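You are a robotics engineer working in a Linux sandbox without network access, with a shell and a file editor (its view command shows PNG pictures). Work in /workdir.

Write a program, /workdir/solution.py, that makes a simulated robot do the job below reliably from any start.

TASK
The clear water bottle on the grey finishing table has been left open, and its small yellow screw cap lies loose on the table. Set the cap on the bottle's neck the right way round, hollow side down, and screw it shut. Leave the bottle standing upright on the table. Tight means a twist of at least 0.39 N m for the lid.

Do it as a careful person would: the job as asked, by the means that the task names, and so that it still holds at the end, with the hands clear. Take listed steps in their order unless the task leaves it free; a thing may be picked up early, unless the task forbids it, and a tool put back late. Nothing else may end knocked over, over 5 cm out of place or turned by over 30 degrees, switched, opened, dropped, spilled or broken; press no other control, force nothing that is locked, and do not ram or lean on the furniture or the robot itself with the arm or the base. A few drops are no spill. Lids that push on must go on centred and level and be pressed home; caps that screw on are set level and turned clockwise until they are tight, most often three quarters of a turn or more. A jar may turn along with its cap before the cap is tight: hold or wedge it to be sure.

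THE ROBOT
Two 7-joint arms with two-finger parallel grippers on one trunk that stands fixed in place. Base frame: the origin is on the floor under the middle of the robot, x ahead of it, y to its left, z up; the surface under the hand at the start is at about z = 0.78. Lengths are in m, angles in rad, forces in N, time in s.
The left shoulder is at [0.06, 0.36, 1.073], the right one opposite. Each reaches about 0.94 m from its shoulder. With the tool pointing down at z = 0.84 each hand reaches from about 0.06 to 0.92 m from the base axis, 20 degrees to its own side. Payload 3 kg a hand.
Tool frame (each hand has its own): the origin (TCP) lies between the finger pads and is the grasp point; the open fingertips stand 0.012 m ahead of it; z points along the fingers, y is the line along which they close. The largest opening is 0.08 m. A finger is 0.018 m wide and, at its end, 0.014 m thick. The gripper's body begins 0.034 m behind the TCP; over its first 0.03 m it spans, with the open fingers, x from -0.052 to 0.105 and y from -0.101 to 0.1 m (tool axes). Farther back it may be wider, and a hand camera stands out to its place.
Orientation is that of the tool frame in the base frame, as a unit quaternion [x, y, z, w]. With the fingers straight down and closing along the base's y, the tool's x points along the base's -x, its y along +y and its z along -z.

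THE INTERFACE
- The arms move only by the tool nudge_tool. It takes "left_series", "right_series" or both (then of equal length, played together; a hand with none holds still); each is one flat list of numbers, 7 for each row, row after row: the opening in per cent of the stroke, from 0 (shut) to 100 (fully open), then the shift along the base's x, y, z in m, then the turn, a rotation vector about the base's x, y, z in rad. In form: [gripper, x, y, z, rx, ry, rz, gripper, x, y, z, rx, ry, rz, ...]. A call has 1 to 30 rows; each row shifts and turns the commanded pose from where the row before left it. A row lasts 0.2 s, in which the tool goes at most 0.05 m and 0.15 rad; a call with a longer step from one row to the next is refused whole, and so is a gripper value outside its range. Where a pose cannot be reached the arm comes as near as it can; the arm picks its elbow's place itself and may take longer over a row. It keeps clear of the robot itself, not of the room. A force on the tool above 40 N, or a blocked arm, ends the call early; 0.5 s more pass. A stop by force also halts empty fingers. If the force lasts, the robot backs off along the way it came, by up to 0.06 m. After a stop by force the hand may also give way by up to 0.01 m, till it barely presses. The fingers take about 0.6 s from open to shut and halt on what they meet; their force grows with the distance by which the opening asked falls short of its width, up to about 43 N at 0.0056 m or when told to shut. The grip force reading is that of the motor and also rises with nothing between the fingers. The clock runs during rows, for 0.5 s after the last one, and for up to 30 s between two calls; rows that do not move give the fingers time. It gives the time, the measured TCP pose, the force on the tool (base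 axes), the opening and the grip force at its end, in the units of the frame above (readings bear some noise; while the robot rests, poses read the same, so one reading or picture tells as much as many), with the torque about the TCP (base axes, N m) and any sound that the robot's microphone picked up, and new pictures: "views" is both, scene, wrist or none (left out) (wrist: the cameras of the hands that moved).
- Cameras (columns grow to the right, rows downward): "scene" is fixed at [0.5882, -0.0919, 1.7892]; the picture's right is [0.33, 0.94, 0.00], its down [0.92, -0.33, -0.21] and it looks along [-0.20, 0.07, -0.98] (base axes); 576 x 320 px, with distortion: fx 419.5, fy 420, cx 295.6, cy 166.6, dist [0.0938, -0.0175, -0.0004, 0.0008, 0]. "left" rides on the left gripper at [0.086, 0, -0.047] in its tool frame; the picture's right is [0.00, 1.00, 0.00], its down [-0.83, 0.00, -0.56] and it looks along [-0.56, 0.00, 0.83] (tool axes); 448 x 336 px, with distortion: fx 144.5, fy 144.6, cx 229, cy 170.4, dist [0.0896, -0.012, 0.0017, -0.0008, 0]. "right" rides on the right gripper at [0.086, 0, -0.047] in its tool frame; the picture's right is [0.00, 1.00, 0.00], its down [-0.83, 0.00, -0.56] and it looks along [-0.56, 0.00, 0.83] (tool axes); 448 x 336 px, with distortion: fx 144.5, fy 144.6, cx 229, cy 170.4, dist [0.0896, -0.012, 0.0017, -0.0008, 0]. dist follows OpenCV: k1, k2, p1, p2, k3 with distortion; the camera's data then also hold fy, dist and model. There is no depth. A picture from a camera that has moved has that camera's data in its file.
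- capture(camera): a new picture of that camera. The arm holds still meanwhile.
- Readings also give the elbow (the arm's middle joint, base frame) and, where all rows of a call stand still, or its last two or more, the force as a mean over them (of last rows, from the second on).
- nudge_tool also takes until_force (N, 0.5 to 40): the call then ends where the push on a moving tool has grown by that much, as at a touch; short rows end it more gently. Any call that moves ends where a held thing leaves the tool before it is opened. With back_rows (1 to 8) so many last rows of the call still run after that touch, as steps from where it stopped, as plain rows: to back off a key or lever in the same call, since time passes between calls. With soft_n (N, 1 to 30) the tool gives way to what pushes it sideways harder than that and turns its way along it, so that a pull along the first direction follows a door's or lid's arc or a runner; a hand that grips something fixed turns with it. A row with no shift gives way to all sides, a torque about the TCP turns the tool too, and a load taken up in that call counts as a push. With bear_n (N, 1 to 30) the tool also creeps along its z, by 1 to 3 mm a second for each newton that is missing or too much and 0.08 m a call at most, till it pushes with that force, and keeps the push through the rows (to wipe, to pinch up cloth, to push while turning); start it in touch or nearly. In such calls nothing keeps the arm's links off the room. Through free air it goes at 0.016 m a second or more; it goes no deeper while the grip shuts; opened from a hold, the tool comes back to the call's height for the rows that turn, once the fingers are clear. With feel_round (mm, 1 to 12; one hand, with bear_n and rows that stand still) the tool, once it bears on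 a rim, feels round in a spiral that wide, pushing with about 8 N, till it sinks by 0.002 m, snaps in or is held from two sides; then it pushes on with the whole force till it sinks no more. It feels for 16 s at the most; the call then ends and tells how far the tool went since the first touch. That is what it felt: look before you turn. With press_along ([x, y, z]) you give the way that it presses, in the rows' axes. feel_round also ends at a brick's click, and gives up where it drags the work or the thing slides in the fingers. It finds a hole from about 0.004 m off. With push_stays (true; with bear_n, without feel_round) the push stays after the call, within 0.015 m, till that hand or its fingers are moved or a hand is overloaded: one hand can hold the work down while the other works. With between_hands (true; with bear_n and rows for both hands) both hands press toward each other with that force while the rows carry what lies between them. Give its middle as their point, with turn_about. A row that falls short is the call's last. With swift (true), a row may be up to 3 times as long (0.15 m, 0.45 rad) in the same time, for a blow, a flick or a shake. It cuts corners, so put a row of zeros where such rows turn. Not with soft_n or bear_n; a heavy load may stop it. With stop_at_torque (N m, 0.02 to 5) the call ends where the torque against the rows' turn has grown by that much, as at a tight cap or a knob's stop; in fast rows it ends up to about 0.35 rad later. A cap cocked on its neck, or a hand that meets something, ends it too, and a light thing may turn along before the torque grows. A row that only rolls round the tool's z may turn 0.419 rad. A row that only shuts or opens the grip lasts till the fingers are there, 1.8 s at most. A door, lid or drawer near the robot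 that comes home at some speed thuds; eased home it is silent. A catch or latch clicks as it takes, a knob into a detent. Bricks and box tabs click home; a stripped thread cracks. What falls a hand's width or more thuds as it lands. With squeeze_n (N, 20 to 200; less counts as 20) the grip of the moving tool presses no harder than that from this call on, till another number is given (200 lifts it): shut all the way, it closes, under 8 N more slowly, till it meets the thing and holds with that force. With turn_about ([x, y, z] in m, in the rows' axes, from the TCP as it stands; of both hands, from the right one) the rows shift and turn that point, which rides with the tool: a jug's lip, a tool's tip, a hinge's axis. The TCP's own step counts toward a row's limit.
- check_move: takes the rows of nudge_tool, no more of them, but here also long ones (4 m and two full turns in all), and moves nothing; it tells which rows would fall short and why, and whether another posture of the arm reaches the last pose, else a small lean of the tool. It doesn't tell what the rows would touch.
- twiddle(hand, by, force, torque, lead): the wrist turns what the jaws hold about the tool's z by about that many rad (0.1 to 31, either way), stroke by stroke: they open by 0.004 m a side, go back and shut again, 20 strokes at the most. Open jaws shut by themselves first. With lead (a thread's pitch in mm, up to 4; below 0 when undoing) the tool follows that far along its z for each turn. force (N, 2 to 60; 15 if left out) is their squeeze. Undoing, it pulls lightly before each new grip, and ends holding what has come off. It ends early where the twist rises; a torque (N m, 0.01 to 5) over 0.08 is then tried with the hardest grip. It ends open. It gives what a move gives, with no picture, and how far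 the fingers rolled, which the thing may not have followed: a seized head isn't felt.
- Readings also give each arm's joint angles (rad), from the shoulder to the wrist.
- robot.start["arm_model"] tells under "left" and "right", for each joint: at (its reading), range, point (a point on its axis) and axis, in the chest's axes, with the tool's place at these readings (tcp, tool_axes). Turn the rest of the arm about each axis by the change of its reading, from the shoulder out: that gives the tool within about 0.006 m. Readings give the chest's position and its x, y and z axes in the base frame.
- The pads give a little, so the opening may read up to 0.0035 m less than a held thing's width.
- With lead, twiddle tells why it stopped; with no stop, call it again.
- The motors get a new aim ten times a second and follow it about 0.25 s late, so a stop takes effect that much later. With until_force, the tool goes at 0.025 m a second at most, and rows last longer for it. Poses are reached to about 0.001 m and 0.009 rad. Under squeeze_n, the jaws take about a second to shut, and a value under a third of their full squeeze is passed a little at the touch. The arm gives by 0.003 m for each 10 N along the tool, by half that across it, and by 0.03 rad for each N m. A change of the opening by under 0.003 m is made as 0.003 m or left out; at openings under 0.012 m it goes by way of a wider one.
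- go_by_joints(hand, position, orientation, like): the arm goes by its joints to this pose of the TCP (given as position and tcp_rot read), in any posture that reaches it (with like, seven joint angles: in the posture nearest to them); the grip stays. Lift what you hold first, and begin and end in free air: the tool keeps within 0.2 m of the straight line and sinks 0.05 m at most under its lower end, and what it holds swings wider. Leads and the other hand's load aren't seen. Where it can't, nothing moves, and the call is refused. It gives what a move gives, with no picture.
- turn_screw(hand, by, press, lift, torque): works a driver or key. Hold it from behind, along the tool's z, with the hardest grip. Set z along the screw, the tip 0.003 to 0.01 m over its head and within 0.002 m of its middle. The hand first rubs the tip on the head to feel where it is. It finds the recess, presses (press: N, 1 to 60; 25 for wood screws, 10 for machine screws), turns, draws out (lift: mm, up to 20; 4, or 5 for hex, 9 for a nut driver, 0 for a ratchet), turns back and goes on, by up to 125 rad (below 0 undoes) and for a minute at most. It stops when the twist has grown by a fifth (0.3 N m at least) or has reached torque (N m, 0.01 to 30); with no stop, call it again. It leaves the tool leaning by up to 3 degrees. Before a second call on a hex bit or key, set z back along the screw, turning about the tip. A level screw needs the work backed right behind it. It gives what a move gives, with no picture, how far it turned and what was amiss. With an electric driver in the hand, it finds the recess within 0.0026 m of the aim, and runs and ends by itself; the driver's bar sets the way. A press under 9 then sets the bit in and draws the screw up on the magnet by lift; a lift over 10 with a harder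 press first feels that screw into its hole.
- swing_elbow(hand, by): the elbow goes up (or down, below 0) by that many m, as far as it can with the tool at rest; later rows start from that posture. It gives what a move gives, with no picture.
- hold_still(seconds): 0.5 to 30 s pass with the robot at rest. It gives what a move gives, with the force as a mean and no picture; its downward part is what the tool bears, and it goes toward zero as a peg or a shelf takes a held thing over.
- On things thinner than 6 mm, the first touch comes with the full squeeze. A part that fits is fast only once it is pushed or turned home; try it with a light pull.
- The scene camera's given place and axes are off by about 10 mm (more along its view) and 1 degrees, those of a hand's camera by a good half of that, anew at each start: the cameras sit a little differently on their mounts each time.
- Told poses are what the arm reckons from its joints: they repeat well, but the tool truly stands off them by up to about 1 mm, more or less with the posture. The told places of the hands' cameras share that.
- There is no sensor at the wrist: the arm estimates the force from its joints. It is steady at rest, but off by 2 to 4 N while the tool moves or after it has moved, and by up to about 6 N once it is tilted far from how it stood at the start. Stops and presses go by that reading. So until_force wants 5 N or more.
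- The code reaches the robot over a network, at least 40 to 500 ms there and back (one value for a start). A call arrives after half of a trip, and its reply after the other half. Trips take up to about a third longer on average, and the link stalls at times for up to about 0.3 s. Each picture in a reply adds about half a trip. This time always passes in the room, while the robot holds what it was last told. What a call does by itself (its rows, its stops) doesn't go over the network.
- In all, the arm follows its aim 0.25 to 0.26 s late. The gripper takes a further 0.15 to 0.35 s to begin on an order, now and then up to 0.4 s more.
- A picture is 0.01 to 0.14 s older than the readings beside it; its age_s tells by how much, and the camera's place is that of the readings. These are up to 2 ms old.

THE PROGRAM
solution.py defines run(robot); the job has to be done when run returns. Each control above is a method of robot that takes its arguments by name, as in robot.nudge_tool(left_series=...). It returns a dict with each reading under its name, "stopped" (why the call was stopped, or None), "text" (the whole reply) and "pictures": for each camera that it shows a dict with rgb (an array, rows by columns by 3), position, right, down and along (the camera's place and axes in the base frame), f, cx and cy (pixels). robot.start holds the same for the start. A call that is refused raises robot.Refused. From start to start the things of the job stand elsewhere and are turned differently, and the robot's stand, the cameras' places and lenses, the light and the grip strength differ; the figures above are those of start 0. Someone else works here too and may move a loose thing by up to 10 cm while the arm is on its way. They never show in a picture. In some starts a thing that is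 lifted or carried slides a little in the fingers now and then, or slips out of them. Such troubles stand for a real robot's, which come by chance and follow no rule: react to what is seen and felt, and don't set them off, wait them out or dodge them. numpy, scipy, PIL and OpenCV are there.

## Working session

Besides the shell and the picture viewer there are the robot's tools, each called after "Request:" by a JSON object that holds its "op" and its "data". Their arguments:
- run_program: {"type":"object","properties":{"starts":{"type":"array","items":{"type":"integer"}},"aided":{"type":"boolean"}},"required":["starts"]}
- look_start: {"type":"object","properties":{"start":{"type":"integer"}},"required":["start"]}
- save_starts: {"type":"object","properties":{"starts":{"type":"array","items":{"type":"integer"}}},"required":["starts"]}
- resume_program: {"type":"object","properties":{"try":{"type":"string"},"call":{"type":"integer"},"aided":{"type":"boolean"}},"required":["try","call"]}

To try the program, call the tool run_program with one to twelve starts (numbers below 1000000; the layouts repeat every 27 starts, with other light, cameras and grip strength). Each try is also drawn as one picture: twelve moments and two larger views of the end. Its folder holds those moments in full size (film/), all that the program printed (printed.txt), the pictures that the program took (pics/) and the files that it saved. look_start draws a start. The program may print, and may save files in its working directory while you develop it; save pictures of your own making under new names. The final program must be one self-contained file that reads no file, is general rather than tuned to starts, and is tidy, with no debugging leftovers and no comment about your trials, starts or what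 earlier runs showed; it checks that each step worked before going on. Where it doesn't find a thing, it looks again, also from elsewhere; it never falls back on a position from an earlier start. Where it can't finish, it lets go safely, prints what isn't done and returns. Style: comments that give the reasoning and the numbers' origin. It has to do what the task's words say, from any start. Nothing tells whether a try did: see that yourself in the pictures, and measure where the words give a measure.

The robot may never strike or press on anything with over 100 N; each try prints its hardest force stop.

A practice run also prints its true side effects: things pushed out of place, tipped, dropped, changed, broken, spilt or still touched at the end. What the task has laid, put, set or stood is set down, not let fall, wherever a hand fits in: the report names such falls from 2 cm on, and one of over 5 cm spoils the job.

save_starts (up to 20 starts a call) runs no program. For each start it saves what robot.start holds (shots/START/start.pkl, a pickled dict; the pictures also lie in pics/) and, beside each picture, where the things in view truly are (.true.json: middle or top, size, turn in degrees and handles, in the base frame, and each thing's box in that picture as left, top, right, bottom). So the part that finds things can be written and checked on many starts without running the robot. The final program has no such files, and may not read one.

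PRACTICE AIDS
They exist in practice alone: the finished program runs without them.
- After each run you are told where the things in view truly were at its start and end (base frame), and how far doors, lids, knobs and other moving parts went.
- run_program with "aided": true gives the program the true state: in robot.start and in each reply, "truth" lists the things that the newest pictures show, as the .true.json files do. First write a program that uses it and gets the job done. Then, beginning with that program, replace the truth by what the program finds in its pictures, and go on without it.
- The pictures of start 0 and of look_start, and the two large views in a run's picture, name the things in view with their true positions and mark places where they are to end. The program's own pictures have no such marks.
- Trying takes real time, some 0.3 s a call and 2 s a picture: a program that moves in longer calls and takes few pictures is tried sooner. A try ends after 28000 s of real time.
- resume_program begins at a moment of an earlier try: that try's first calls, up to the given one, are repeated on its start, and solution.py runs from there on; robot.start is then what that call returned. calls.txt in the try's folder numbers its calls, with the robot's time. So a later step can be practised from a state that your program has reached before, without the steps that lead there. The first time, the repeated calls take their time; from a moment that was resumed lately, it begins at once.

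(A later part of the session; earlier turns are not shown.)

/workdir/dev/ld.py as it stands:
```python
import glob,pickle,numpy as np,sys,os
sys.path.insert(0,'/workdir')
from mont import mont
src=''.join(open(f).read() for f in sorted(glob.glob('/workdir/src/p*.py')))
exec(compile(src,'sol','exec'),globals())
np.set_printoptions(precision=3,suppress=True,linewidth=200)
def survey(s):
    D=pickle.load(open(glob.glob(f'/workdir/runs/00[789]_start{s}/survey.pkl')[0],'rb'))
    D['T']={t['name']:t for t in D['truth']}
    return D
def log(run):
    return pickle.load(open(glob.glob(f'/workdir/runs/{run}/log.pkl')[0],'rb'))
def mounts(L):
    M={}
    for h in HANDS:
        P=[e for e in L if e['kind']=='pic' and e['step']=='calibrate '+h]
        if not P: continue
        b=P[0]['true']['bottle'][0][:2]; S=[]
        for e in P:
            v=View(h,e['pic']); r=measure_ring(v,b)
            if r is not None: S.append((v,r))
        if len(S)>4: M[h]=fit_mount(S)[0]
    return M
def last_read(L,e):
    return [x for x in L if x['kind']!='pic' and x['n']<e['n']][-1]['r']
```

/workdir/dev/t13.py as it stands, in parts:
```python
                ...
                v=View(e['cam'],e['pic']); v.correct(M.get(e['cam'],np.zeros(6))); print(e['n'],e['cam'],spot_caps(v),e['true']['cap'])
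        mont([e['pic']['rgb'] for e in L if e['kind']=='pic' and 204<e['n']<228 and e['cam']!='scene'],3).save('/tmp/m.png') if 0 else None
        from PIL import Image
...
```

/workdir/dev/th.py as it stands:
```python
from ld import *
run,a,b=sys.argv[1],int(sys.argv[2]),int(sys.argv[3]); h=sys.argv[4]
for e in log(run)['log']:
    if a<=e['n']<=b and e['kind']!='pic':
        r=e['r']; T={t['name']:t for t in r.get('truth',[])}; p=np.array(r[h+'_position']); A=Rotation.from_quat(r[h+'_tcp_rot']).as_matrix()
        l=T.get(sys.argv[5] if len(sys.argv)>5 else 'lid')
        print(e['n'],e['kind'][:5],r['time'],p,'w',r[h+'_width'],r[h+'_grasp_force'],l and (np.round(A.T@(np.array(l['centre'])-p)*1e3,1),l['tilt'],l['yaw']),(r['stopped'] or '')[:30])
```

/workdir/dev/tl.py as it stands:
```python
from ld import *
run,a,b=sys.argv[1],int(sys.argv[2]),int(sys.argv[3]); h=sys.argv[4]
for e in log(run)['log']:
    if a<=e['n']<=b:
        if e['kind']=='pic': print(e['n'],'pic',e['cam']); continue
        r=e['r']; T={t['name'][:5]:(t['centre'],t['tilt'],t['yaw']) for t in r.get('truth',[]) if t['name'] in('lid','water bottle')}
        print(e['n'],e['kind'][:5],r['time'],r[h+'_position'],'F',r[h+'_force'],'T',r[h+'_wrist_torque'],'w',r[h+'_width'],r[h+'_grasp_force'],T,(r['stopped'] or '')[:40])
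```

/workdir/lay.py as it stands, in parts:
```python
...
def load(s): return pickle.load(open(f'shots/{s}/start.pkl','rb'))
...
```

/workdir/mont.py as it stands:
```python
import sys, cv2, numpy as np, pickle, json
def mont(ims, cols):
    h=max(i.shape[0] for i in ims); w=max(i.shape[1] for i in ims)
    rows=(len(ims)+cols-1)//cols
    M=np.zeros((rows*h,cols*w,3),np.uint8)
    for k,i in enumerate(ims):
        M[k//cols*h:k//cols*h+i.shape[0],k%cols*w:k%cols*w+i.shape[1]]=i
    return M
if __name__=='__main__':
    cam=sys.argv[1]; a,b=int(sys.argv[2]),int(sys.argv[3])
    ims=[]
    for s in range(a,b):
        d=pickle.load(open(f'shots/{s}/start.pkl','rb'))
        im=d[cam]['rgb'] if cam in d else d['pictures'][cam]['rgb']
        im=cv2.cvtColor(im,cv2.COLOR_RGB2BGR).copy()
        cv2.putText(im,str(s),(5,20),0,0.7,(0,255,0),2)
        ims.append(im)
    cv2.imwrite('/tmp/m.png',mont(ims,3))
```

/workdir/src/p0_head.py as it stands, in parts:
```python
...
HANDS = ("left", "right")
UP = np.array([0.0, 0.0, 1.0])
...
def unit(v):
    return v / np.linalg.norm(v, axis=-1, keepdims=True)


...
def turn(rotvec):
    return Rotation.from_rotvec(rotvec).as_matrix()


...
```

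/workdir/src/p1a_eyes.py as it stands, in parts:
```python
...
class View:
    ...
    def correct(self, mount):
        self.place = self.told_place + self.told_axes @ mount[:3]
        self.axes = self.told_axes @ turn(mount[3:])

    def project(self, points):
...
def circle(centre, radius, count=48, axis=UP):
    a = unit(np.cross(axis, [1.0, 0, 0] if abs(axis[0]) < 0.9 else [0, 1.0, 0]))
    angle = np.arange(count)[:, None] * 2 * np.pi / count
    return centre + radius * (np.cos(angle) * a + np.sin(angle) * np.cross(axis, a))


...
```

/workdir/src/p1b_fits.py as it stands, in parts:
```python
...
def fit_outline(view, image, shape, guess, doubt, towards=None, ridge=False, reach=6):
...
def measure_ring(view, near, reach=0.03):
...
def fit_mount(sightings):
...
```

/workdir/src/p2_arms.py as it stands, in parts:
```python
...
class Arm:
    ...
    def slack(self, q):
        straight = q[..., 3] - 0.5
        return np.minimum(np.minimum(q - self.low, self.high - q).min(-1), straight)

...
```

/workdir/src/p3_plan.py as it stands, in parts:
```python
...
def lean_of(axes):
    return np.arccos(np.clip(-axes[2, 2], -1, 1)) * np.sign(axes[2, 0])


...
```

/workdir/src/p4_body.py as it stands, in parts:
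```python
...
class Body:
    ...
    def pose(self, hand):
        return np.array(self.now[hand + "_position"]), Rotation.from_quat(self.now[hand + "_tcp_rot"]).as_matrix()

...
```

```bash
cd /workdir/dev; echo 88; python th.py 017_start88 62 68 left "drink flask"; python th.py 017_start88 157 163 left "drink flask"; echo 89; python th.py 017_start89 62 69 left "drink flask"; echo 97; python th.py 017_start97 60 67 left "drink flask"; echo 93; python th.py 017_start93 302 306 left "water bottle"; python th.py 017_start93 338 344 left "water bottle"; python tl.py 017_start89 63 68 left | cut -c1-150; python tl.py 017_start88 63 68 left | cut -c1-150; head -40 ../runs/017_start93/printed.txt
```

```text
88
62 nudge 88.0 [0.682 0.043 1.05 ] w 0.0799 0.0 (array([ -1.6,  -0.2, 144. ]), 0, 177.0) 
63 nudge 90.0 [0.682 0.043 1.02 ] w 0.0799 0.0 (array([ -1.5,  -0.6, 113.7]), 0, 177.0) 
64 nudge 92.1 [0.682 0.042 1.02 ] w 0.0479 44.5 (array([ -0.9,   0.1, 113.7]), 0, 177.0) 
65 nudge 93.7 [0.681 0.043 1.037] w 0.0479 44.9 (array([ -0.9,  -0.5, 113.7]), 0, 177.0) 
66 nudge 96.5 [0.682 0.111 1.039] w 0.0468 45.3 (array([ -9.7,  -6.8, 131. ]), 4, 177.0) 
67 nudge 97.8 [0.682 0.111 1.039] w 0.0468 44.5 (array([ -9.7,  -6. , 131. ]), 4, 177.0) stopped in row 4 (left hand): 
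68 nudge 99.3 [0.682 0.111 1.039] w 0.0716 0.0 (array([-11.8, -13.6, 132.7]), 0, 177.0) 
157 nudge 248.3 [0.684 0.093 1.05 ] w 0.0799 0.1 (array([ -2.1,  -0.7, 143.7]), 0, 177.0) 
158 nudge 250.2 [0.685 0.092 1.02 ] w 0.0799 0.2 (array([ -3.1,   0.5, 114.3]), 0, 177.0) 
159 nudge 252.4 [0.685 0.092 1.02 ] w 0.0475 45.2 (array([ -3.1,   0.5, 114.5]), 0, 177.0) 
160 nudge 254.5 [0.685 0.092 1.036] w 0.0472 45.1 (array([ -1.4,   1.3, 126.7]), 1, 177.0) 
161 nudge 257.3 [0.685 0.026 1.039] w 0.0464 45.3 (array([ -3.4,  12. , 130.2]), 6, 178.0) 
162 nudge 258.6 [0.685 0.027 1.039] w 0.0464 45.1 (array([ -4.5,  12.5, 129.9]), 6, 178.0) stopped in row 4 (left hand): 
163 nudge 260.1 [0.685 0.026 1.039] w 0.0716 0.6 (array([ -4.3,  20.5, 130.9]), 3, 178.0) 
89
62 nudge 106.0 [0.667 0.147 1.051] w 0.0802 0.2 (array([ -1.6,   0.8, 144.6]), 0, -173.0) 
63 nudge 108.0 [0.668 0.148 1.02 ] w 0.0802 0.0 (array([ -1.8,  -0.8, 114.3]), 0, -173.0) 
64 nudge 110.2 [0.667 0.147 1.02 ] w 0.0479 30.4 (array([ -1.5,  -0.4, 114.3]), 0, -173.0) 
65 nudge 112.6 [0.668 0.147 1.038] w 0.0471 30.7 (array([ -2.5,  -0.7, 132.5]), 0, -173.0) 
66 nudge 116.0 [0.604 0.231 1.035] w 0.0471 30.8 (array([-41.5,  -0.3, 126.1]), 19, -172.0) 
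67 nudge 117.3 [0.605 0.231 1.035] w 0.0471 30.4 (array([-41.1,  -0.8, 126.3]), 19, -172.0) stopped in row 4 (left hand): 
68 nudge 118.8 [0.605 0.231 1.035] w 0.0722 0.0 (array([208.2,  17. , 302.8]), 129, -57.0) 
69 nudge 120.0 [0.604 0.231 1.09 ] w 0.0722 0.1 None 
97
60 nudge 113.4 [0.664 0.127 1.05 ] w 0.08 0.1 (array([-92.2,  -0.8, 110.7]), 0, 178.0) 
61 nudge 115.5 [0.664 0.126 1.019] w 0.08 0.0 (array([-72.8,  -0.4,  86.8]), 0, 178.0) 
62 nudge 117.8 [0.664 0.126 1.02 ] w 0.0476 34.0 (array([-73. ,  -0.8,  86.9]), 0, 178.0) 
63 nudge 119.6 [0.664 0.126 1.038] w 0.0476 34.1 (array([-73.2,  -0.3,  86.9]), 0, 178.0) 
64 nudge 126.5 [0.936 0.173 1.037] w 0.0476 34.5 (array([-72.9,  -0.7,  86.8]), 0, 178.0) 
65 nudge 127.6 [0.938 0.174 1.037] w 0.0476 34.3 (array([-72.2,   0.1,  87.2]), 0, 178.0) 
66 nudge 130.9 [0.939 0.173 1.019] w 0.0476 34.1 (array([-72.3,  -0.2,  86.8]), 0, 178.0) stopped in row 12 (left hand):
67 nudge 132.5 [0.939 0.173 1.019] w 0.0725 0.0 (array([-72.5,  -0.2,  86.8]), 0, 178.0) 
93
302 nudge 452.0 [ 0.793 -0.026  1.06 ] w 0.0799 0.1 (array([-95.9,   1.4, 116.1]), 0, 92.0) 
303 nudge 454.1 [ 0.792 -0.028  1.03 ] w 0.0799 0.0 (array([-77.9,  -1.2,  93.1]), 0, 92.0) 
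304 nudge 455.8 [ 0.792 -0.028  1.03 ] w 0.027 32.9 (array([-77.5,  -0.5,  93.5]), 0, 92.0) 
305 nudge 458.2 [ 0.793 -0.026  1.054] w 0.0 26.1 (array([-89.9,   1.4, 113.3]), 1, 92.0) stopped in row 5 (left hand): 
306 nudge 459.8 [ 0.794 -0.025  1.053] w 0.0 25.4 (array([-91.3,   0.5, 111.4]), 0, 92.0) stopped in row 4 (left hand): 
338 nudge 504.7 [ 0.795 -0.027  1.06 ] w 0.0799 0.0 (array([-97.5,  -1.1, 116. ]), 0, 92.0) 
339 nudge 506.8 [ 0.795 -0.026  1.03 ] w 0.0799 0.1 (array([-76.6,   0.6,  93.2]), 0, 92.0) 
340 nudge 508.9 [ 0.795 -0.026  1.03 ] w 0.0273 33.4 (array([-76.9,   0.6,  93. ]), 0, 92.0) 
341 nudge 510.6 [ 0.795 -0.026  1.046] w 0.0273 33.1 (array([-77. ,   0.2,  93.6]), 0, 92.0) 
342 nudge 512.9 [ 0.861 -0.045  1.047] w 0.0273 33.2 (array([-76.9,   0. ,  93.7]), 1, 92.0) 
343 nudge 515.8 [ 0.861 -0.045  1.03 ] w 0.0273 33.2 (array([-76.7,   0.2,  93.5]), 1, 92.0) stopped in row 11 (left hand):
344 nudge 517.2 [ 0.861 -0.045  1.03 ] w 0.0564 0.1 (array([-76. ,   0.4,  94.3]), 0, 92.0) 
63 nudge 108.0 [0.6676, 0.1478, 1.0203] F [0.6, -1.3, 3.7] T [0.15, 0.13, -0.11] w 0.0802 0.0 {'water': ([0.582, 0.002, 0.909], 0, -25.0), 'lid': ([0.
64 nudge 110.2 [0.6675, 0.1473, 1.0203] F [0.9, -1.4, 4.3] T [0.31, 0.23, -0.12] w 0.0479 30.4 {'water': ([0.582, 0.002, 0.909], 0, -25.0), 'lid': ([0
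65 nudge 112.6 [0.6679, 0.1474, 1.0385] F [2.1, -3.3, 3.1] T [0.36, 0.3, -0.2] w 0.0471 30.7 {'water': ([0.582, 0.002, 0.909], 0, -25.0), 'lid': ([0.8
66 nudge 116.0 [0.6044, 0.231, 1.0351] F [1.9, -3.5, 2.0] T [0.31, 0.25, -0.05] w 0.0471 30.8 {'water': ([0.582, 0.002, 0.909], 0, -25.0), 'lid': ([0.
67 nudge 117.3 [0.6047, 0.2309, 1.0352] F [1.4, -3.5, 2.7] T [0.29, 0.14, -0.06] w 0.0471 30.4 {'water': ([0.582, 0.002, 0.909], 0, -25.0), 'lid': ([0
68 nudge 118.8 [0.6046, 0.2308, 1.0352] F [1.4, -3.5, 2.7] T [0.31, 0.14, -0.03] w 0.0722 0.0 {'water': ([0.582, 0.002, 0.909], 0, -25.0), 'lid': ([0.
63 nudge 90.0 [0.6821, 0.0429, 1.0197] F [0.5, 1.0, 1.7] T [-0.14, 0.02, 0.04] w 0.0799 0.0 {'water': ([0.633, -0.305, 0.909], 0, 91.0), 'lid': ([0.84
64 nudge 92.1 [0.6819, 0.0424, 1.0197] F [1.7, -0.9, 2.2] T [0.02, 0.06, -0.03] w 0.0479 44.5 {'water': ([0.633, -0.305, 0.909], 0, 91.0), 'lid': ([0.
65 nudge 93.7 [0.6812, 0.0429, 1.0367] F [-0.2, 1.2, -3.2] T [-0.17, -0.04, -0.06] w 0.0479 44.9 {'water': ([0.633, -0.305, 0.909], 0, 91.0), 'lid': (
66 nudge 96.5 [0.6825, 0.1108, 1.0389] F [0.7, -3.5, 3.3] T [0.02, 0.08, -0.04] w 0.0468 45.3 {'water': ([0.633, -0.305, 0.909], 0, 91.0), 'lid': ([0.
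67 nudge 97.8 [0.6823, 0.1108, 1.0389] F [-0.3, -2.4, 2.7] T [0.03, 0.02, -0.05] w 0.0468 44.5 {'water': ([0.633, -0.305, 0.909], 0, 91.0), 'lid': ([0
68 nudge 99.3 [0.6825, 0.1109, 1.0388] F [-0.4, 0.5, 1.0] T [0.0, -0.05, -0.03] w 0.0716 0.0 {'water': ([0.633, -0.305, 0.909], 0, 91.0), 'lid': ([0.8
> [0 t=0] survey 
> [11 t=11] calibrate left 57mm lean 60
   mount n=7 [3.7 1.2 5.4 0.9 9.2 8.5] miss 0.11px [0.3 0.2]
> [32 t=41] calibrate right 57mm lean 40
   mount n=8 [ 3.7 -1.5  7.4  0.5  8.2  2.3] miss 0.32px [ 0.8 -0.4]
> [56 t=74] carry bottle left 108mm lean 40
   measure_ring #67 [ 0.855 -0.043] err [-0.  0.]mm (15.2, 1.0)
   ## bottle [ 0.855 -0.043  0.909] -> [ 0.854 -0.043  0.925] tilt 0 at call 71 t=104.3
   ## bottle [ 0.854 -0.043  0.925] -> [ 0.826 -0.026  0.926] tilt 0 at call 72 t=106.0
   ## bottle [ 0.826 -0.026  0.926] -> [ 0.827 -0.025  0.909] tilt 1 at call 73 t=109.1
   touch #73 True [ 0.8262 -0.025   1.0304] 
   measure_ring #76 [ 0.8283 -0.0255] err [-0.7  0.5]mm (15.1, 1.0)
> [76 t=112] pick_cap left 33mm lean 45
   measure_cap #86 [0.7947 0.3106] err [-0.3  0.6]mm (0.4, 1.0)
   touch #89 True [0.7951 0.3103 0.7951] model 781.7
   held #91 prior [-5.5  0.   4.6] fit [-1.5  4.3 -5.2 -0.7] [-1.5  0.   2.6] s0.85 true [-5.9  0.1  5.8] tilt 0
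   ## cap [0.788 0.339 0.837] -> [0.763 0.454 0.786] tilt 0 at call 94 t=141.0
   ## call 94 nudge_tool stopped: stopped in row 6 (left hand): the held thing left the tool; the commanded pose is now the measured one
Trouble: what was held has left the fingers.
> [99 t=149] survey 
> [110 t=160] carry bottle right 52mm lean 20
   measure_ring #120 [ 0.829  -0.0262] err [ 0.  -0.2]mm (15.1, 1.0)
   ## bottle [ 0.829 -0.026  0.909] -> [ 0.829 -0.027  0.926] tilt 0 at call 124 t=189.7
   ## bottle [ 0.829 -0.027  0.926] -> [ 0.793 -0.027  0.927] tilt 0 at call 125 t=191.4
   ## bottle [ 0.793 -0.027  0.927] -> [ 0.793 -0.027  0.909] tilt 0 at call 126 t=194.6
   touch #126 True [ 0.7932 -0.0273  1.0296] 
   measure_ring #129 [ 0.7936 -0.0277] err [ 0.6 -0.7]mm (14.9, 1.0)
> [129 t=197] pick_cap left 45mm lean 35
   measure_cap #141 [0.7633 0.4542] err [0.3 0.2]mm (0.5, 1.0)
   touch #144 True [0.763  0.4544 0.795 ] model 781.2
   held #146 prior [-4.1 -0.   6.4] fit [-1.3  1.9 -4.6 -0.2] [-2.   0.   5.6] s0.94 true [-4.3  0.1  6.8] tilt 0
> [150 t=233] seat_cap left 110mm lean 35
   measure_ring #159 [ 0.7928 -0.0268] err [-0.2  0.2]mm (15.1, 1.0)
   held #160 prior [-4.1 -0.   6.4] fit [-3.2  1.  31.6 -0.7] [-0.9  0.   7.4] s0.81 true [-5.9 -0.3 10.1] tilt 35
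Trouble: the left hand fell short of its aim.
> [164 t=254] survey 
> [183 t=279] seat_cap left 110mm lean 35
   measure_ring #194 [ 0.7924 -0.0269] err [-0.6  0.1]mm (15.2, 1.0)
   held #195 prior [-4.1 -0.   6.4] fit [-2.6  0.4 32.1 -0.4] [-1.8  0.   7.6] s0.88 true [-5.6 -0.4 10.2] tilt 35
Trouble: the left hand fell short of its aim.
```

View /workdir/runs/017_start89/film.png

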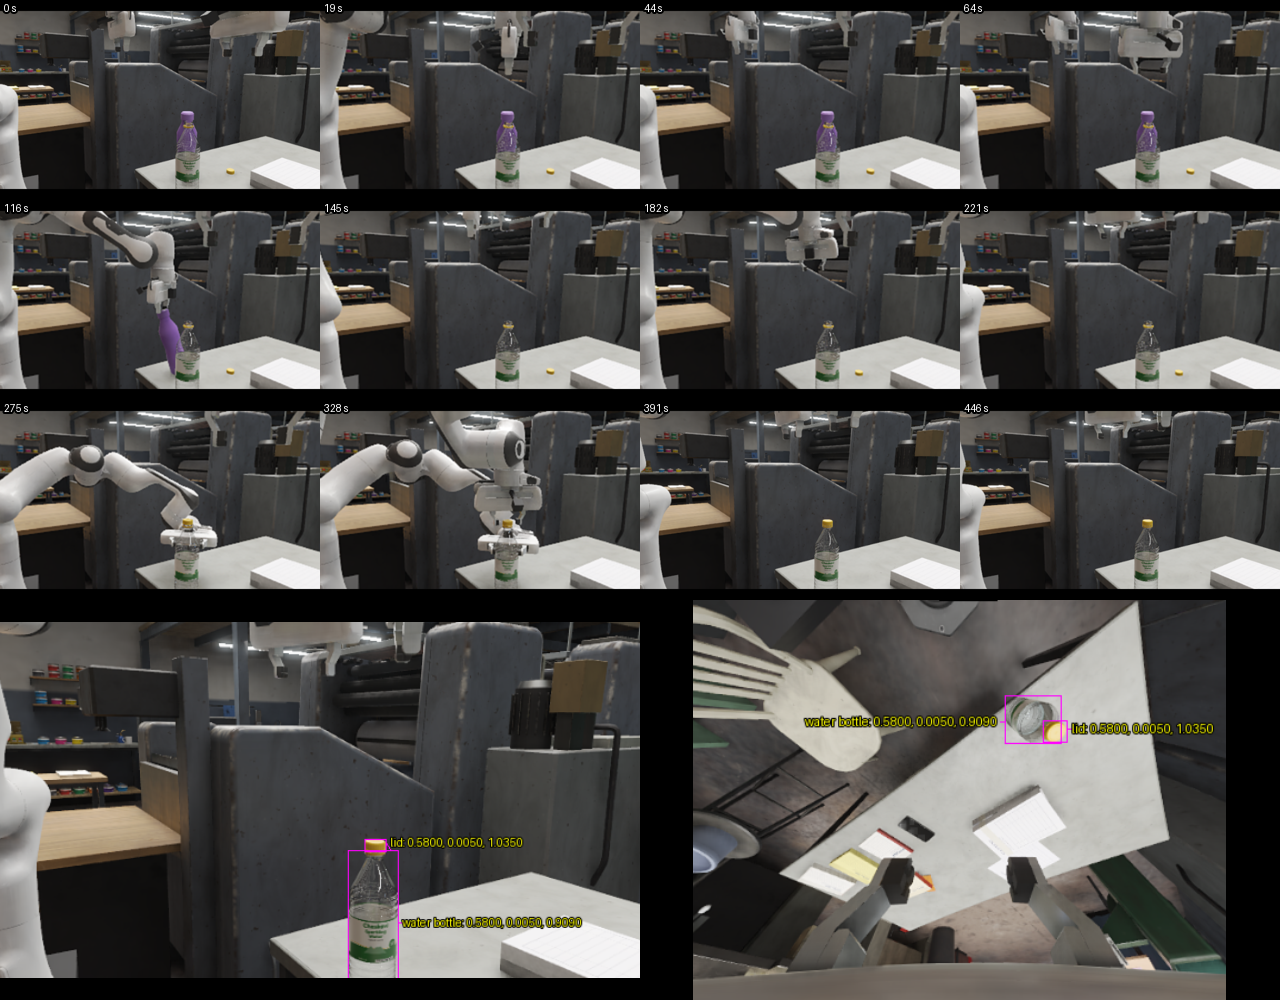

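```bash
cd /workdir/dev && cat > tj.py <<'E'
from ld import *
run,a,b=sys.argv[1],int(sys.argv[2]),int(sys.argv[3]); h=sys.argv[4]
D=log(run); arm=Arm(h,D['start'])
for e in D['log']:
    if a<=e['n']<=b and e['kind']!='pic':
        r=e['r']; q=np.array(r[h+'_joint angles']); A=e['args']
        if A.get('hand',h)!=h or (e['kind']=='nudge_tool' and h+'_series' not in A): continue
        extra=''
        if 'like' in A: extra='like-q %s'%np.round(np.array(A['like'])-q,2)
        else: extra='sum %s'%np.round(np.reshape(A[h+'_series'],(-1,7)).sum(0)[1:],3)
        t=[l for l in r['text'].split('\n') if 'short' in l or 'reach' in l or 'limit' in l]
        print(e['n'],e['kind'][:5],np.array(r[h+'_position']),np.round(q,2),'slack %.2f'%arm.slack(q),extra,t)
print(arm.low,arm.high)
E
echo 94; python tj.py 017_start94 30 80 right; echo 87;  python tj.py 017_start87 108 119 left; echo 98; python tj.py 017_start98 86 96 left
```

```text
94
38 nudge [ 0.42 -0.38  1.25] [ 0.23 -0.62 -0.2   2.19 -0.12  1.56 -0.63] slack 0.85 sum [0. 0. 0. 0. 0. 0.] []
42 go_by [ 0.42 -0.21  1.22] [ 0.59 -0.54 -0.15  2.21 -0.08  1.47 -0.03] slack 0.83 like-q [ 0.03 -0.   -0.02  0.   -0.01 -0.    0.01] []
47 go_by [ 0.539 -0.199  1.232] [ 0.42 -0.18 -0.08  1.85 -0.03  1.46 -0.15] slack 1.18 like-q [ 0.01  0.   -0.01 -0.   -0.   -0.    0.01] []
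48 go_by [ 0.66 -0.21  1.2 ] [ 0.27  0.19 -0.03  1.5   0.    1.46 -0.26] slack 1.00 like-q [-0.01 -0.    0.01  0.   -0.   -0.   -0.  ] []
52 nudge [ 0.66 -0.21  1.2 ] [ 0.27  0.19 -0.03  1.5   0.    1.46 -0.25] slack 1.00 sum [0. 0. 0. 0. 0. 0.] []
53 go_by [ 0.679 -0.102  1.182] [ 0.46  0.24 -0.01  1.52 -0.2   1.22 -0.88] slack 1.02 like-q [ 0.03 -0.   -0.04  0.    0.01 -0.01 -0.01] []
54 go_by [0.662 0.033 1.17 ] [ 0.62  0.3   0.02  1.54 -0.42  0.98 -1.51] slack 1.04 like-q [ 0.06 -0.   -0.07  0.    0.02 -0.01 -0.01] []
55 go_by [0.594 0.177 1.16 ] [ 0.88  0.35 -0.05  1.56 -0.59  0.72 -2.15] slack 1.06 like-q [ 0.02  0.   -0.03  0.    0.01 -0.01 -0.  ] []
56 nudge [0.594 0.176 1.16 ] [ 0.88  0.35 -0.05  1.57 -0.59  0.72 -2.15] slack 1.07 sum [ 0.    -0.    -0.     0.001 -0.    -0.002] []
58 nudge [0.594 0.176 1.159] [ 0.97  0.36 -0.15  1.57 -0.55  0.71 -1.17] slack 1.07 sum [-0.     0.    -0.     0.628  0.126 -0.768] []
60 nudge [0.674 0.158 1.105] [ 0.84  0.54 -0.14  1.45 -0.48  0.6  -1.28] slack 0.95 sum [ 0.08  -0.018 -0.055  0.003  0.001  0.006] []
62 nudge [0.598 0.205 1.049] [ 0.93  0.52 -0.09  1.57 -0.71  0.58 -1.57] slack 1.07 sum [-0.077  0.046 -0.055 -0.384 -0.083  0.457] []
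64 nudge [0.657 0.189 1.082] [ 0.77  0.59  0.02  1.4  -0.64  0.64 -2.14] slack 0.90 sum [ 0.06  -0.016  0.034 -0.248 -0.042  0.306] []
66 nudge [0.676 0.209 1.115] [ 0.73  0.68  0.1   1.17 -0.64  0.78 -2.6 ] slack 0.67 sum [ 0.018  0.02   0.032 -0.254 -0.055  0.303] []
68 nudge [0.637 0.133 1.07 ] [ 0.64  0.43  0.11  1.68 -0.78  0.54 -3.04] slack 0.61 sum [-0.039 -0.075 -0.045 -0.374 -0.074  0.464] []
70 nudge [0.594 0.177 1.159] [ 0.69  0.36  0.18  1.56 -0.7   0.76 -3.09] slack 0.55 sum [-0.043  0.043  0.089 -0.003 -0.003 -0.002] []
[-2.862 -1.728 -2.862  0.105 -2.862 -0.576 -3.648] [2.862 1.728 2.862 3.037 2.862 3.124 2.077]
87
108 go_by [0.786 0.393 1.112] [-0.21  0.44  0.13  1.43  0.29  1.1  -0.62] slack 0.93 like-q [ 0.04 -0.   -0.05 -0.01  0.03  0.01 -0.02] []
109 go_by [0.815 0.324 1.12 ] [-0.09  0.48  0.12  1.37  0.2   1.   -1.24] slack 0.87 like-q [ 0.01 -0.   -0.02 -0.    0.01  0.   -0.01] []
110 go_by [0.834 0.246 1.131] [ 0.04  0.52  0.11  1.32  0.12  0.91 -1.87] slack 0.82 like-q [ 0.02  0.   -0.03 -0.01  0.02  0.01 -0.01] []
111 go_by [0.844 0.161 1.145] [ 0.17  0.57  0.09  1.25  0.03  0.83 -2.49] slack 0.75 like-q [ 0.03 -0.   -0.04  0.    0.03 -0.   -0.01] []
112 go_by [0.838 0.068 1.162] [ 0.33  0.6   0.04  1.19 -0.04  0.74 -3.12] slack 0.53 like-q [ 0.03  0.   -0.04 -0.01  0.03  0.   -0.02] []
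113 nudge [0.839 0.068 1.102] [ 0.32  0.63  0.06  1.3  -0.05  0.6  -3.12] slack 0.53 sum [ 0.    -0.    -0.06   0.    -0.    -0.005] []
116 nudge [0.858 0.058 1.076] [ 0.34  1.04  0.06  0.54 -0.05  1.21 -3.13] slack 0.04 sum [ 0.029 -0.013 -0.037  0.132  0.346  0.004] ['left hand out of reach, approached as far as the arm can: row 4 (row 4: the arm is stretched; short by 0.01 m and 0.07 rad)']
117 nudge [0.858 0.058 1.077] [ 0.34  1.04  0.06  0.54 -0.05  1.21 -3.13] slack 0.04 sum [0. 0. 0. 0. 0. 0.] []
118 nudge [0.839 0.068 1.103] [ 0.31  0.63  0.07  1.3  -0.06  0.6  -3.12] slack 0.53 sum [-0.019  0.01   0.026 -0.093 -0.243  0.001] []
119 nudge [0.838 0.069 1.162] [ 0.33  0.6   0.04  1.2  -0.03  0.73 -3.12] slack 0.53 sum [-0.001 -0.     0.06  -0.003 -0.001  0.01 ] []
[-2.862 -1.728 -2.862  0.105 -2.862 -0.576 -3.648] [2.862 1.728 2.862 3.037 2.862 3.124 2.077]
98
86 nudge [0.692 0.225 1.111] [ 0.22  0.08  0.01  2.   -0.2   0.65 -2.72] slack 0.93 sum [-0.    -0.     0.256  0.003  0.002 -0.003] []
87 nudge [0.692 0.225 1.11 ] [ 0.22  0.08  0.01  2.   -0.2   0.65 -2.72] slack 0.93 sum [0. 0. 0. 0. 0. 0.] []
88 go_by [0.73  0.051 1.141] [ 0.32  0.34  0.15  1.57 -0.21  0.82 -2.88] slack 0.77 like-q [-0.01 -0.    0.02  0.   -0.    0.   -0.  ] []
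89 go_by [ 0.718 -0.097  1.167] [ 0.42  0.59  0.28  1.15 -0.19  0.99 -3.06] slack 0.59 like-q [-0.02  0.01  0.03 -0.01 -0.03  0.01  0.01] []
90 nudge [ 0.719 -0.097  1.106] [ 0.4   0.6   0.28  1.28 -0.21  0.85 -3.05] slack 0.60 sum [ 0.001  0.    -0.06   0.002  0.002 -0.001] []
93 nudge [ 0.732 -0.107  1.078] [ 0.55  1.07  0.24  0.44 -0.22  1.46 -3.1 ] slack -0.06 sum [ 0.02  -0.015 -0.039  0.2    0.288  0.005] ['left hand out of reach, approached as far as the arm can: row 4 (row 4: the arm is stretched; short by 0.01 m and 0.07 rad)']
94 nudge [ 0.732 -0.107  1.078] [ 0.55  1.07  0.24  0.44 -0.22  1.46 -3.1 ] slack -0.06 sum [0. 0. 0. 0. 0. 0.] []
95 nudge [ 0.719 -0.096  1.106] [ 0.41  0.6   0.26  1.28 -0.19  0.85 -3.06] slack 0.59 sum [-0.013  0.01   0.028 -0.143 -0.202 -0.009] []
96 nudge [ 0.718 -0.097  1.167] [ 0.43  0.59  0.28  1.14 -0.19  1.   -3.05] slack 0.59 sum [-0.001 -0.001  0.061 -0.001 -0.005  0.007] []
[-2.862 -1.728 -2.862  0.105 -2.862 -0.576 -3.648] [2.862 1.728 2.862 3.037 2.862 3.124 2.077]
```

```bash
cd /workdir/dev && cat > t15.py <<'E'
from ld import *
import re
# gather held-cap pictures
out=[]
for d in sorted(glob.glob('/workdir/runs/01[6-9]_start*')+glob.glob('/workdir/runs/02[0-9]_start*')):
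    run=os.path.basename(d)
    if not os.path.exists(d+'/log.pkl'): continue
    txt=open(d+'/printed.txt').read()
    L=log(run)['log']; M={}
    for h in HANDS:
        P=[e for e in L if e['kind']=='pic' and e['step'].startswith('calibrate '+h)]
        if not P or 'bottle' not in P[0]['true']: continue
        S=[]
        for e in P:
            v=View(h,e['pic']); r=measure_ring(v,P[0]['true']['bottle'][0][:2])
            if r is not None: S.append((v,r))
        if len(S)>4: M[h]=fit_mount(S)[0]
    for m in re.finditer(r'held #(\d+) prior \[(.*?)\]',txt):
        n=int(m[1]); e=[x for x in L if x['n']==n][0]; h=e['cam']; r=last_read(L,e)
        if h not in M or 'cap' not in e['true']: continue
        p=np.array(r[h+'_position']); A=Rotation.from_quat(r[h+'_tcp_rot']).as_matrix()
        true=A.T@(e['true']['cap'][0]-p)
        if np.linalg.norm(true)>0.03: continue
        out.append(dict(run=run,n=n,h=h,pic=e['pic'],mount=M[h],p=p,A=A,prior=np.array(m[2].split(),float)/1e3,true=true,tilt=e['true']['cap'][1],step=e['step']))
pickle.dump(out,open('held.pkl','wb')); print(len(out))
ims=[]
for o in out[:48]:
    v=View(o['h'],o['pic']); v.correct(o['mount']); c=v.project(o['p']+o['A']@o['true']).astype(int)
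    im=np.asarray(o['pic']['rgb'])[c[1]-35:c[1]+35,c[0]-35:c[0]+35,2::-1]
    im=cv2.resize(im,None,fx=3,fy=3,interpolation=cv2.INTER_CUBIC).copy()
    cv2.putText(im,'%s #%d l%d'%(o['run'][9:],o['n'],np.degrees(lean_of(o['A']))),(2,14),0,.5,(0,0,255),1); ims.append(im)
cv2.imwrite('/tmp/m.png',mont(ims,8))
E
python t15.py
```

```text
44
```

View /tmp/m.png

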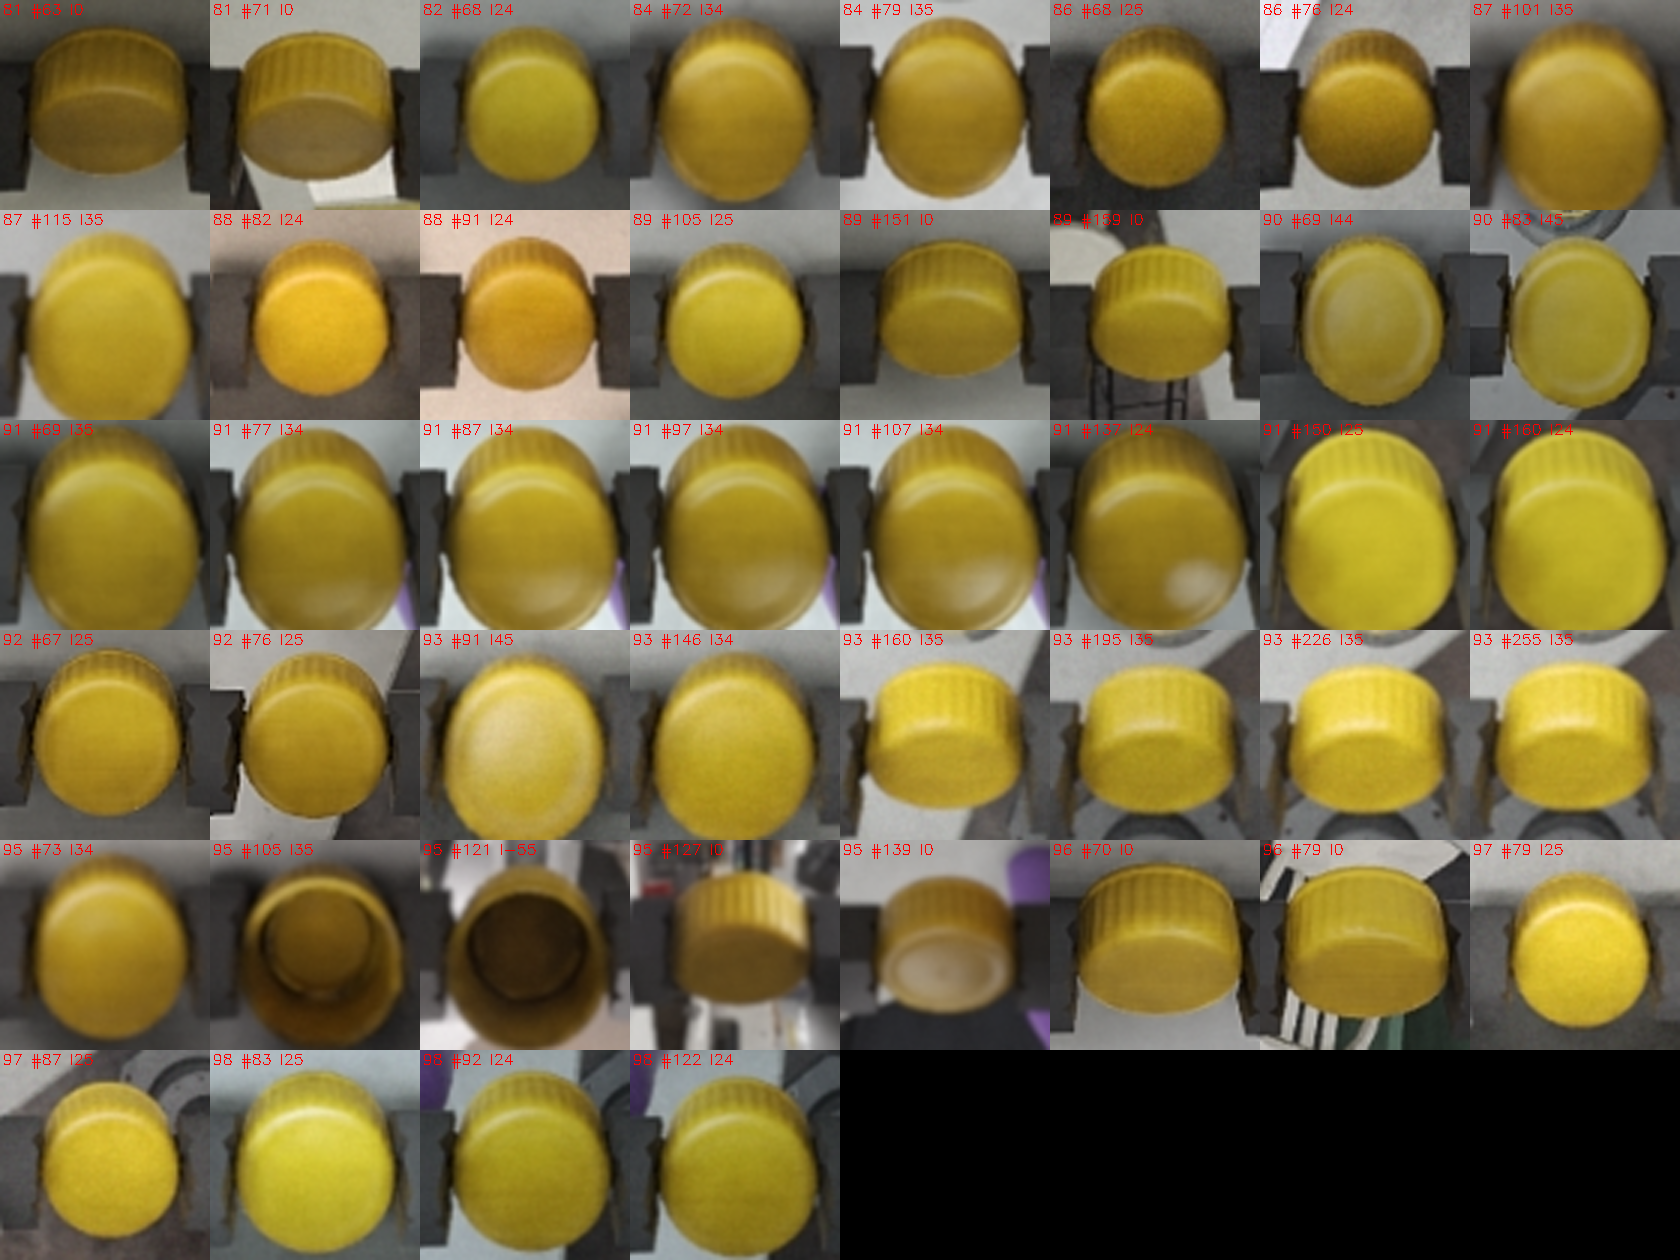

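```bash
cd /workdir/dev && cat > t16.py <<'E'
from ld import *
H=pickle.load(open('held.pkl','rb'))
def shape_pts(mid,ax,g,R,Hh,ch):
    return np.vstack([circle(mid+z*ax,r+g,120,ax) for z,r in ((-Hh/2-g,R),(Hh/2-ch+g*.4,R),(Hh/2-ch*.3+g,R-ch*.3),(Hh/2+g,R-ch))])
def run(R,Hh,ch,dg,img,show=False):
    E=[]
    for o in H:
        if o['run'].endswith('95') and o['n'] in(105,121): continue
        v=o.setdefault('v',None) or View(o['h'],o['pic']); o['v']=v; v.correct(o['mount'])
        A,p=o['A'],o['p']; axis=A.T@UP
        if o['run'].endswith('95') and o['n']==127: axis=-UP
        across=np.cross([0,1,0],axis); mid=o['prior']
        sh=lambda x: shape_pts(p+A@(mid+x[0]*across+x[1]*axis+[0,x[4],0]),A@turn([0,x[2],0])@axis,x[3],R,Hh,ch)
        im={'y':v.yellow,'t':v.yellow/v.level*200,'s':np.clip(v.yellow,0,None)**.5*12}[img]
        f=fit_outline(v,im,sh,np.zeros(5),[0.003,0.006,0.2,dg,.0007],reach=14); x=f.values
        est=mid+x[0]*across+x[1]*axis; los=unit(mid-A.T@(v.place-p)); e=est-o['true']
        tt=o['tilt'] if 30<o['tilt']<40 else 0
        E.append([1e3*(e@np.cross([0,1,0],los)),1e3*(e@los),np.degrees(x[2])-tt,x[3]*1e3,f.support])
        if show: print(o['run'][9:],o['n'],'lean %.0f'%np.degrees(lean_of(A)),np.round(E[-1],1),o['tilt'])
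    E=np.array(E); print(R,Hh,ch,dg,img,'mean',np.round(E.mean(0),2),'sd',np.round(E.std(0),2),'max',np.round(np.abs(E).max(0),1))
if __name__=='__main__':
  for img in 'yt':
    for R,Hh,ch in (.0148,.0125,0),(.015,.013,.002),(.015,.0135,.002),(.0152,.013,.002):
        for dg in .0005,.0001: run(R,Hh,ch,dg,img)
E
python t16.py
```

```text
0.0148 0.0125 0 0.0005 y mean [ 0.8   0.37 -2.85  0.03  0.95] sd [0.7  1.12 2.77 0.14 0.06] max [ 2.4  2.2 11.   0.3  1. ]
0.0148 0.0125 0 0.0001 y mean [ 0.79  0.11 -2.97  0.    0.95] sd [0.7  1.08 2.84 0.01 0.06] max [ 2.4  4.  10.9  0.   1. ]
0.015 0.013 0.002 0.0005 y mean [ 0.28  0.41 -1.39  0.14  0.96] sd [0.72 1.67 2.77 0.22 0.06] max [ 2.1  3.4 10.2  0.4  1. ]
0.015 0.013 0.002 0.0001 y mean [ 0.28 -0.69 -1.85  0.01  0.95] sd [0.7  1.2  3.16 0.02 0.06] max [ 2.1  3.8 11.   0.   1. ]
0.015 0.0135 0.002 0.0005 y mean [ 0.3   0.7  -0.81  0.11  0.96] sd [0.72 1.71 2.56 0.22 0.06] max [2.1 3.3 8.5 0.4 1. ]
0.015 0.0135 0.002 0.0001 y mean [ 0.3  -0.14 -1.31  0.01  0.96] sd [0.69 1.13 3.33 0.02 0.05] max [ 2.   4.4 10.   0.   1. ]
0.0152 0.013 0.002 0.0005 y mean [ 0.27  1.09 -1.69  0.08  0.95] sd [0.74 1.64 2.87 0.2  0.06] max [ 2.1  3.3 12.4  0.5  1. ]
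0.0152 0.013 0.002 0.0001 y mean [ 0.29  0.43 -2.13  0.    0.94] sd [0.71 1.25 3.19 0.02 0.06] max [ 2.1  5.  12.   0.   1. ]
0.0148 0.0125 0 0.0005 t mean [ 0.84 -1.68 -2.37  0.05  0.88] sd [0.88 0.9  7.2  0.1  0.1 ] max [ 3.8  3.3 37.5  0.3  1. ]
0.0148 0.0125 0 0.0001 t mean [ 0.74 -2.09 -3.87  0.    0.89] sd [ 0.77  1.2  14.58  0.01  0.09] max [ 2.4  4.3 91.8  0.   1. ]
0.015 0.013 0.002 0.0005 t mean [ 0.27 -2.61 -1.37  0.04  0.92] sd [0.71 1.21 4.98 0.14 0.05] max [ 1.7  5.1 23.8  0.3  1. ]
0.015 0.013 0.002 0.0001 t mean [ 0.25 -2.83 -0.49  0.01  0.92] sd [0.75 1.17 4.09 0.01 0.05] max [ 1.7  5.2 13.8  0.   1. ]
0.015 0.0135 0.002 0.0005 t mean [ 0.27 -2.31  0.   -0.    0.91] sd [0.75 1.26 4.27 0.16 0.05] max [ 1.7  4.8 12.8  0.4  1. ]
0.015 0.0135 0.002 0.0001 t mean [ 0.42 -2.25 -3.36  0.    0.88] sd [ 0.77  1.26 17.4   0.01  0.13] max [  2.4   4.6 111.    0.    1. ]
0.0152 0.013 0.002 0.0005 t mean [ 0.24 -1.98 -1.06 -0.03  0.93] sd [0.75 1.28 5.14 0.14 0.04] max [ 1.8  4.5 23.8  0.4  1. ]
0.0152 0.013 0.002 0.0001 t mean [ 0.25 -1.76 -0.71  0.    0.92] sd [0.75 1.17 4.1  0.01 0.05] max [ 1.8  4.  13.6  0.   1. ]
```

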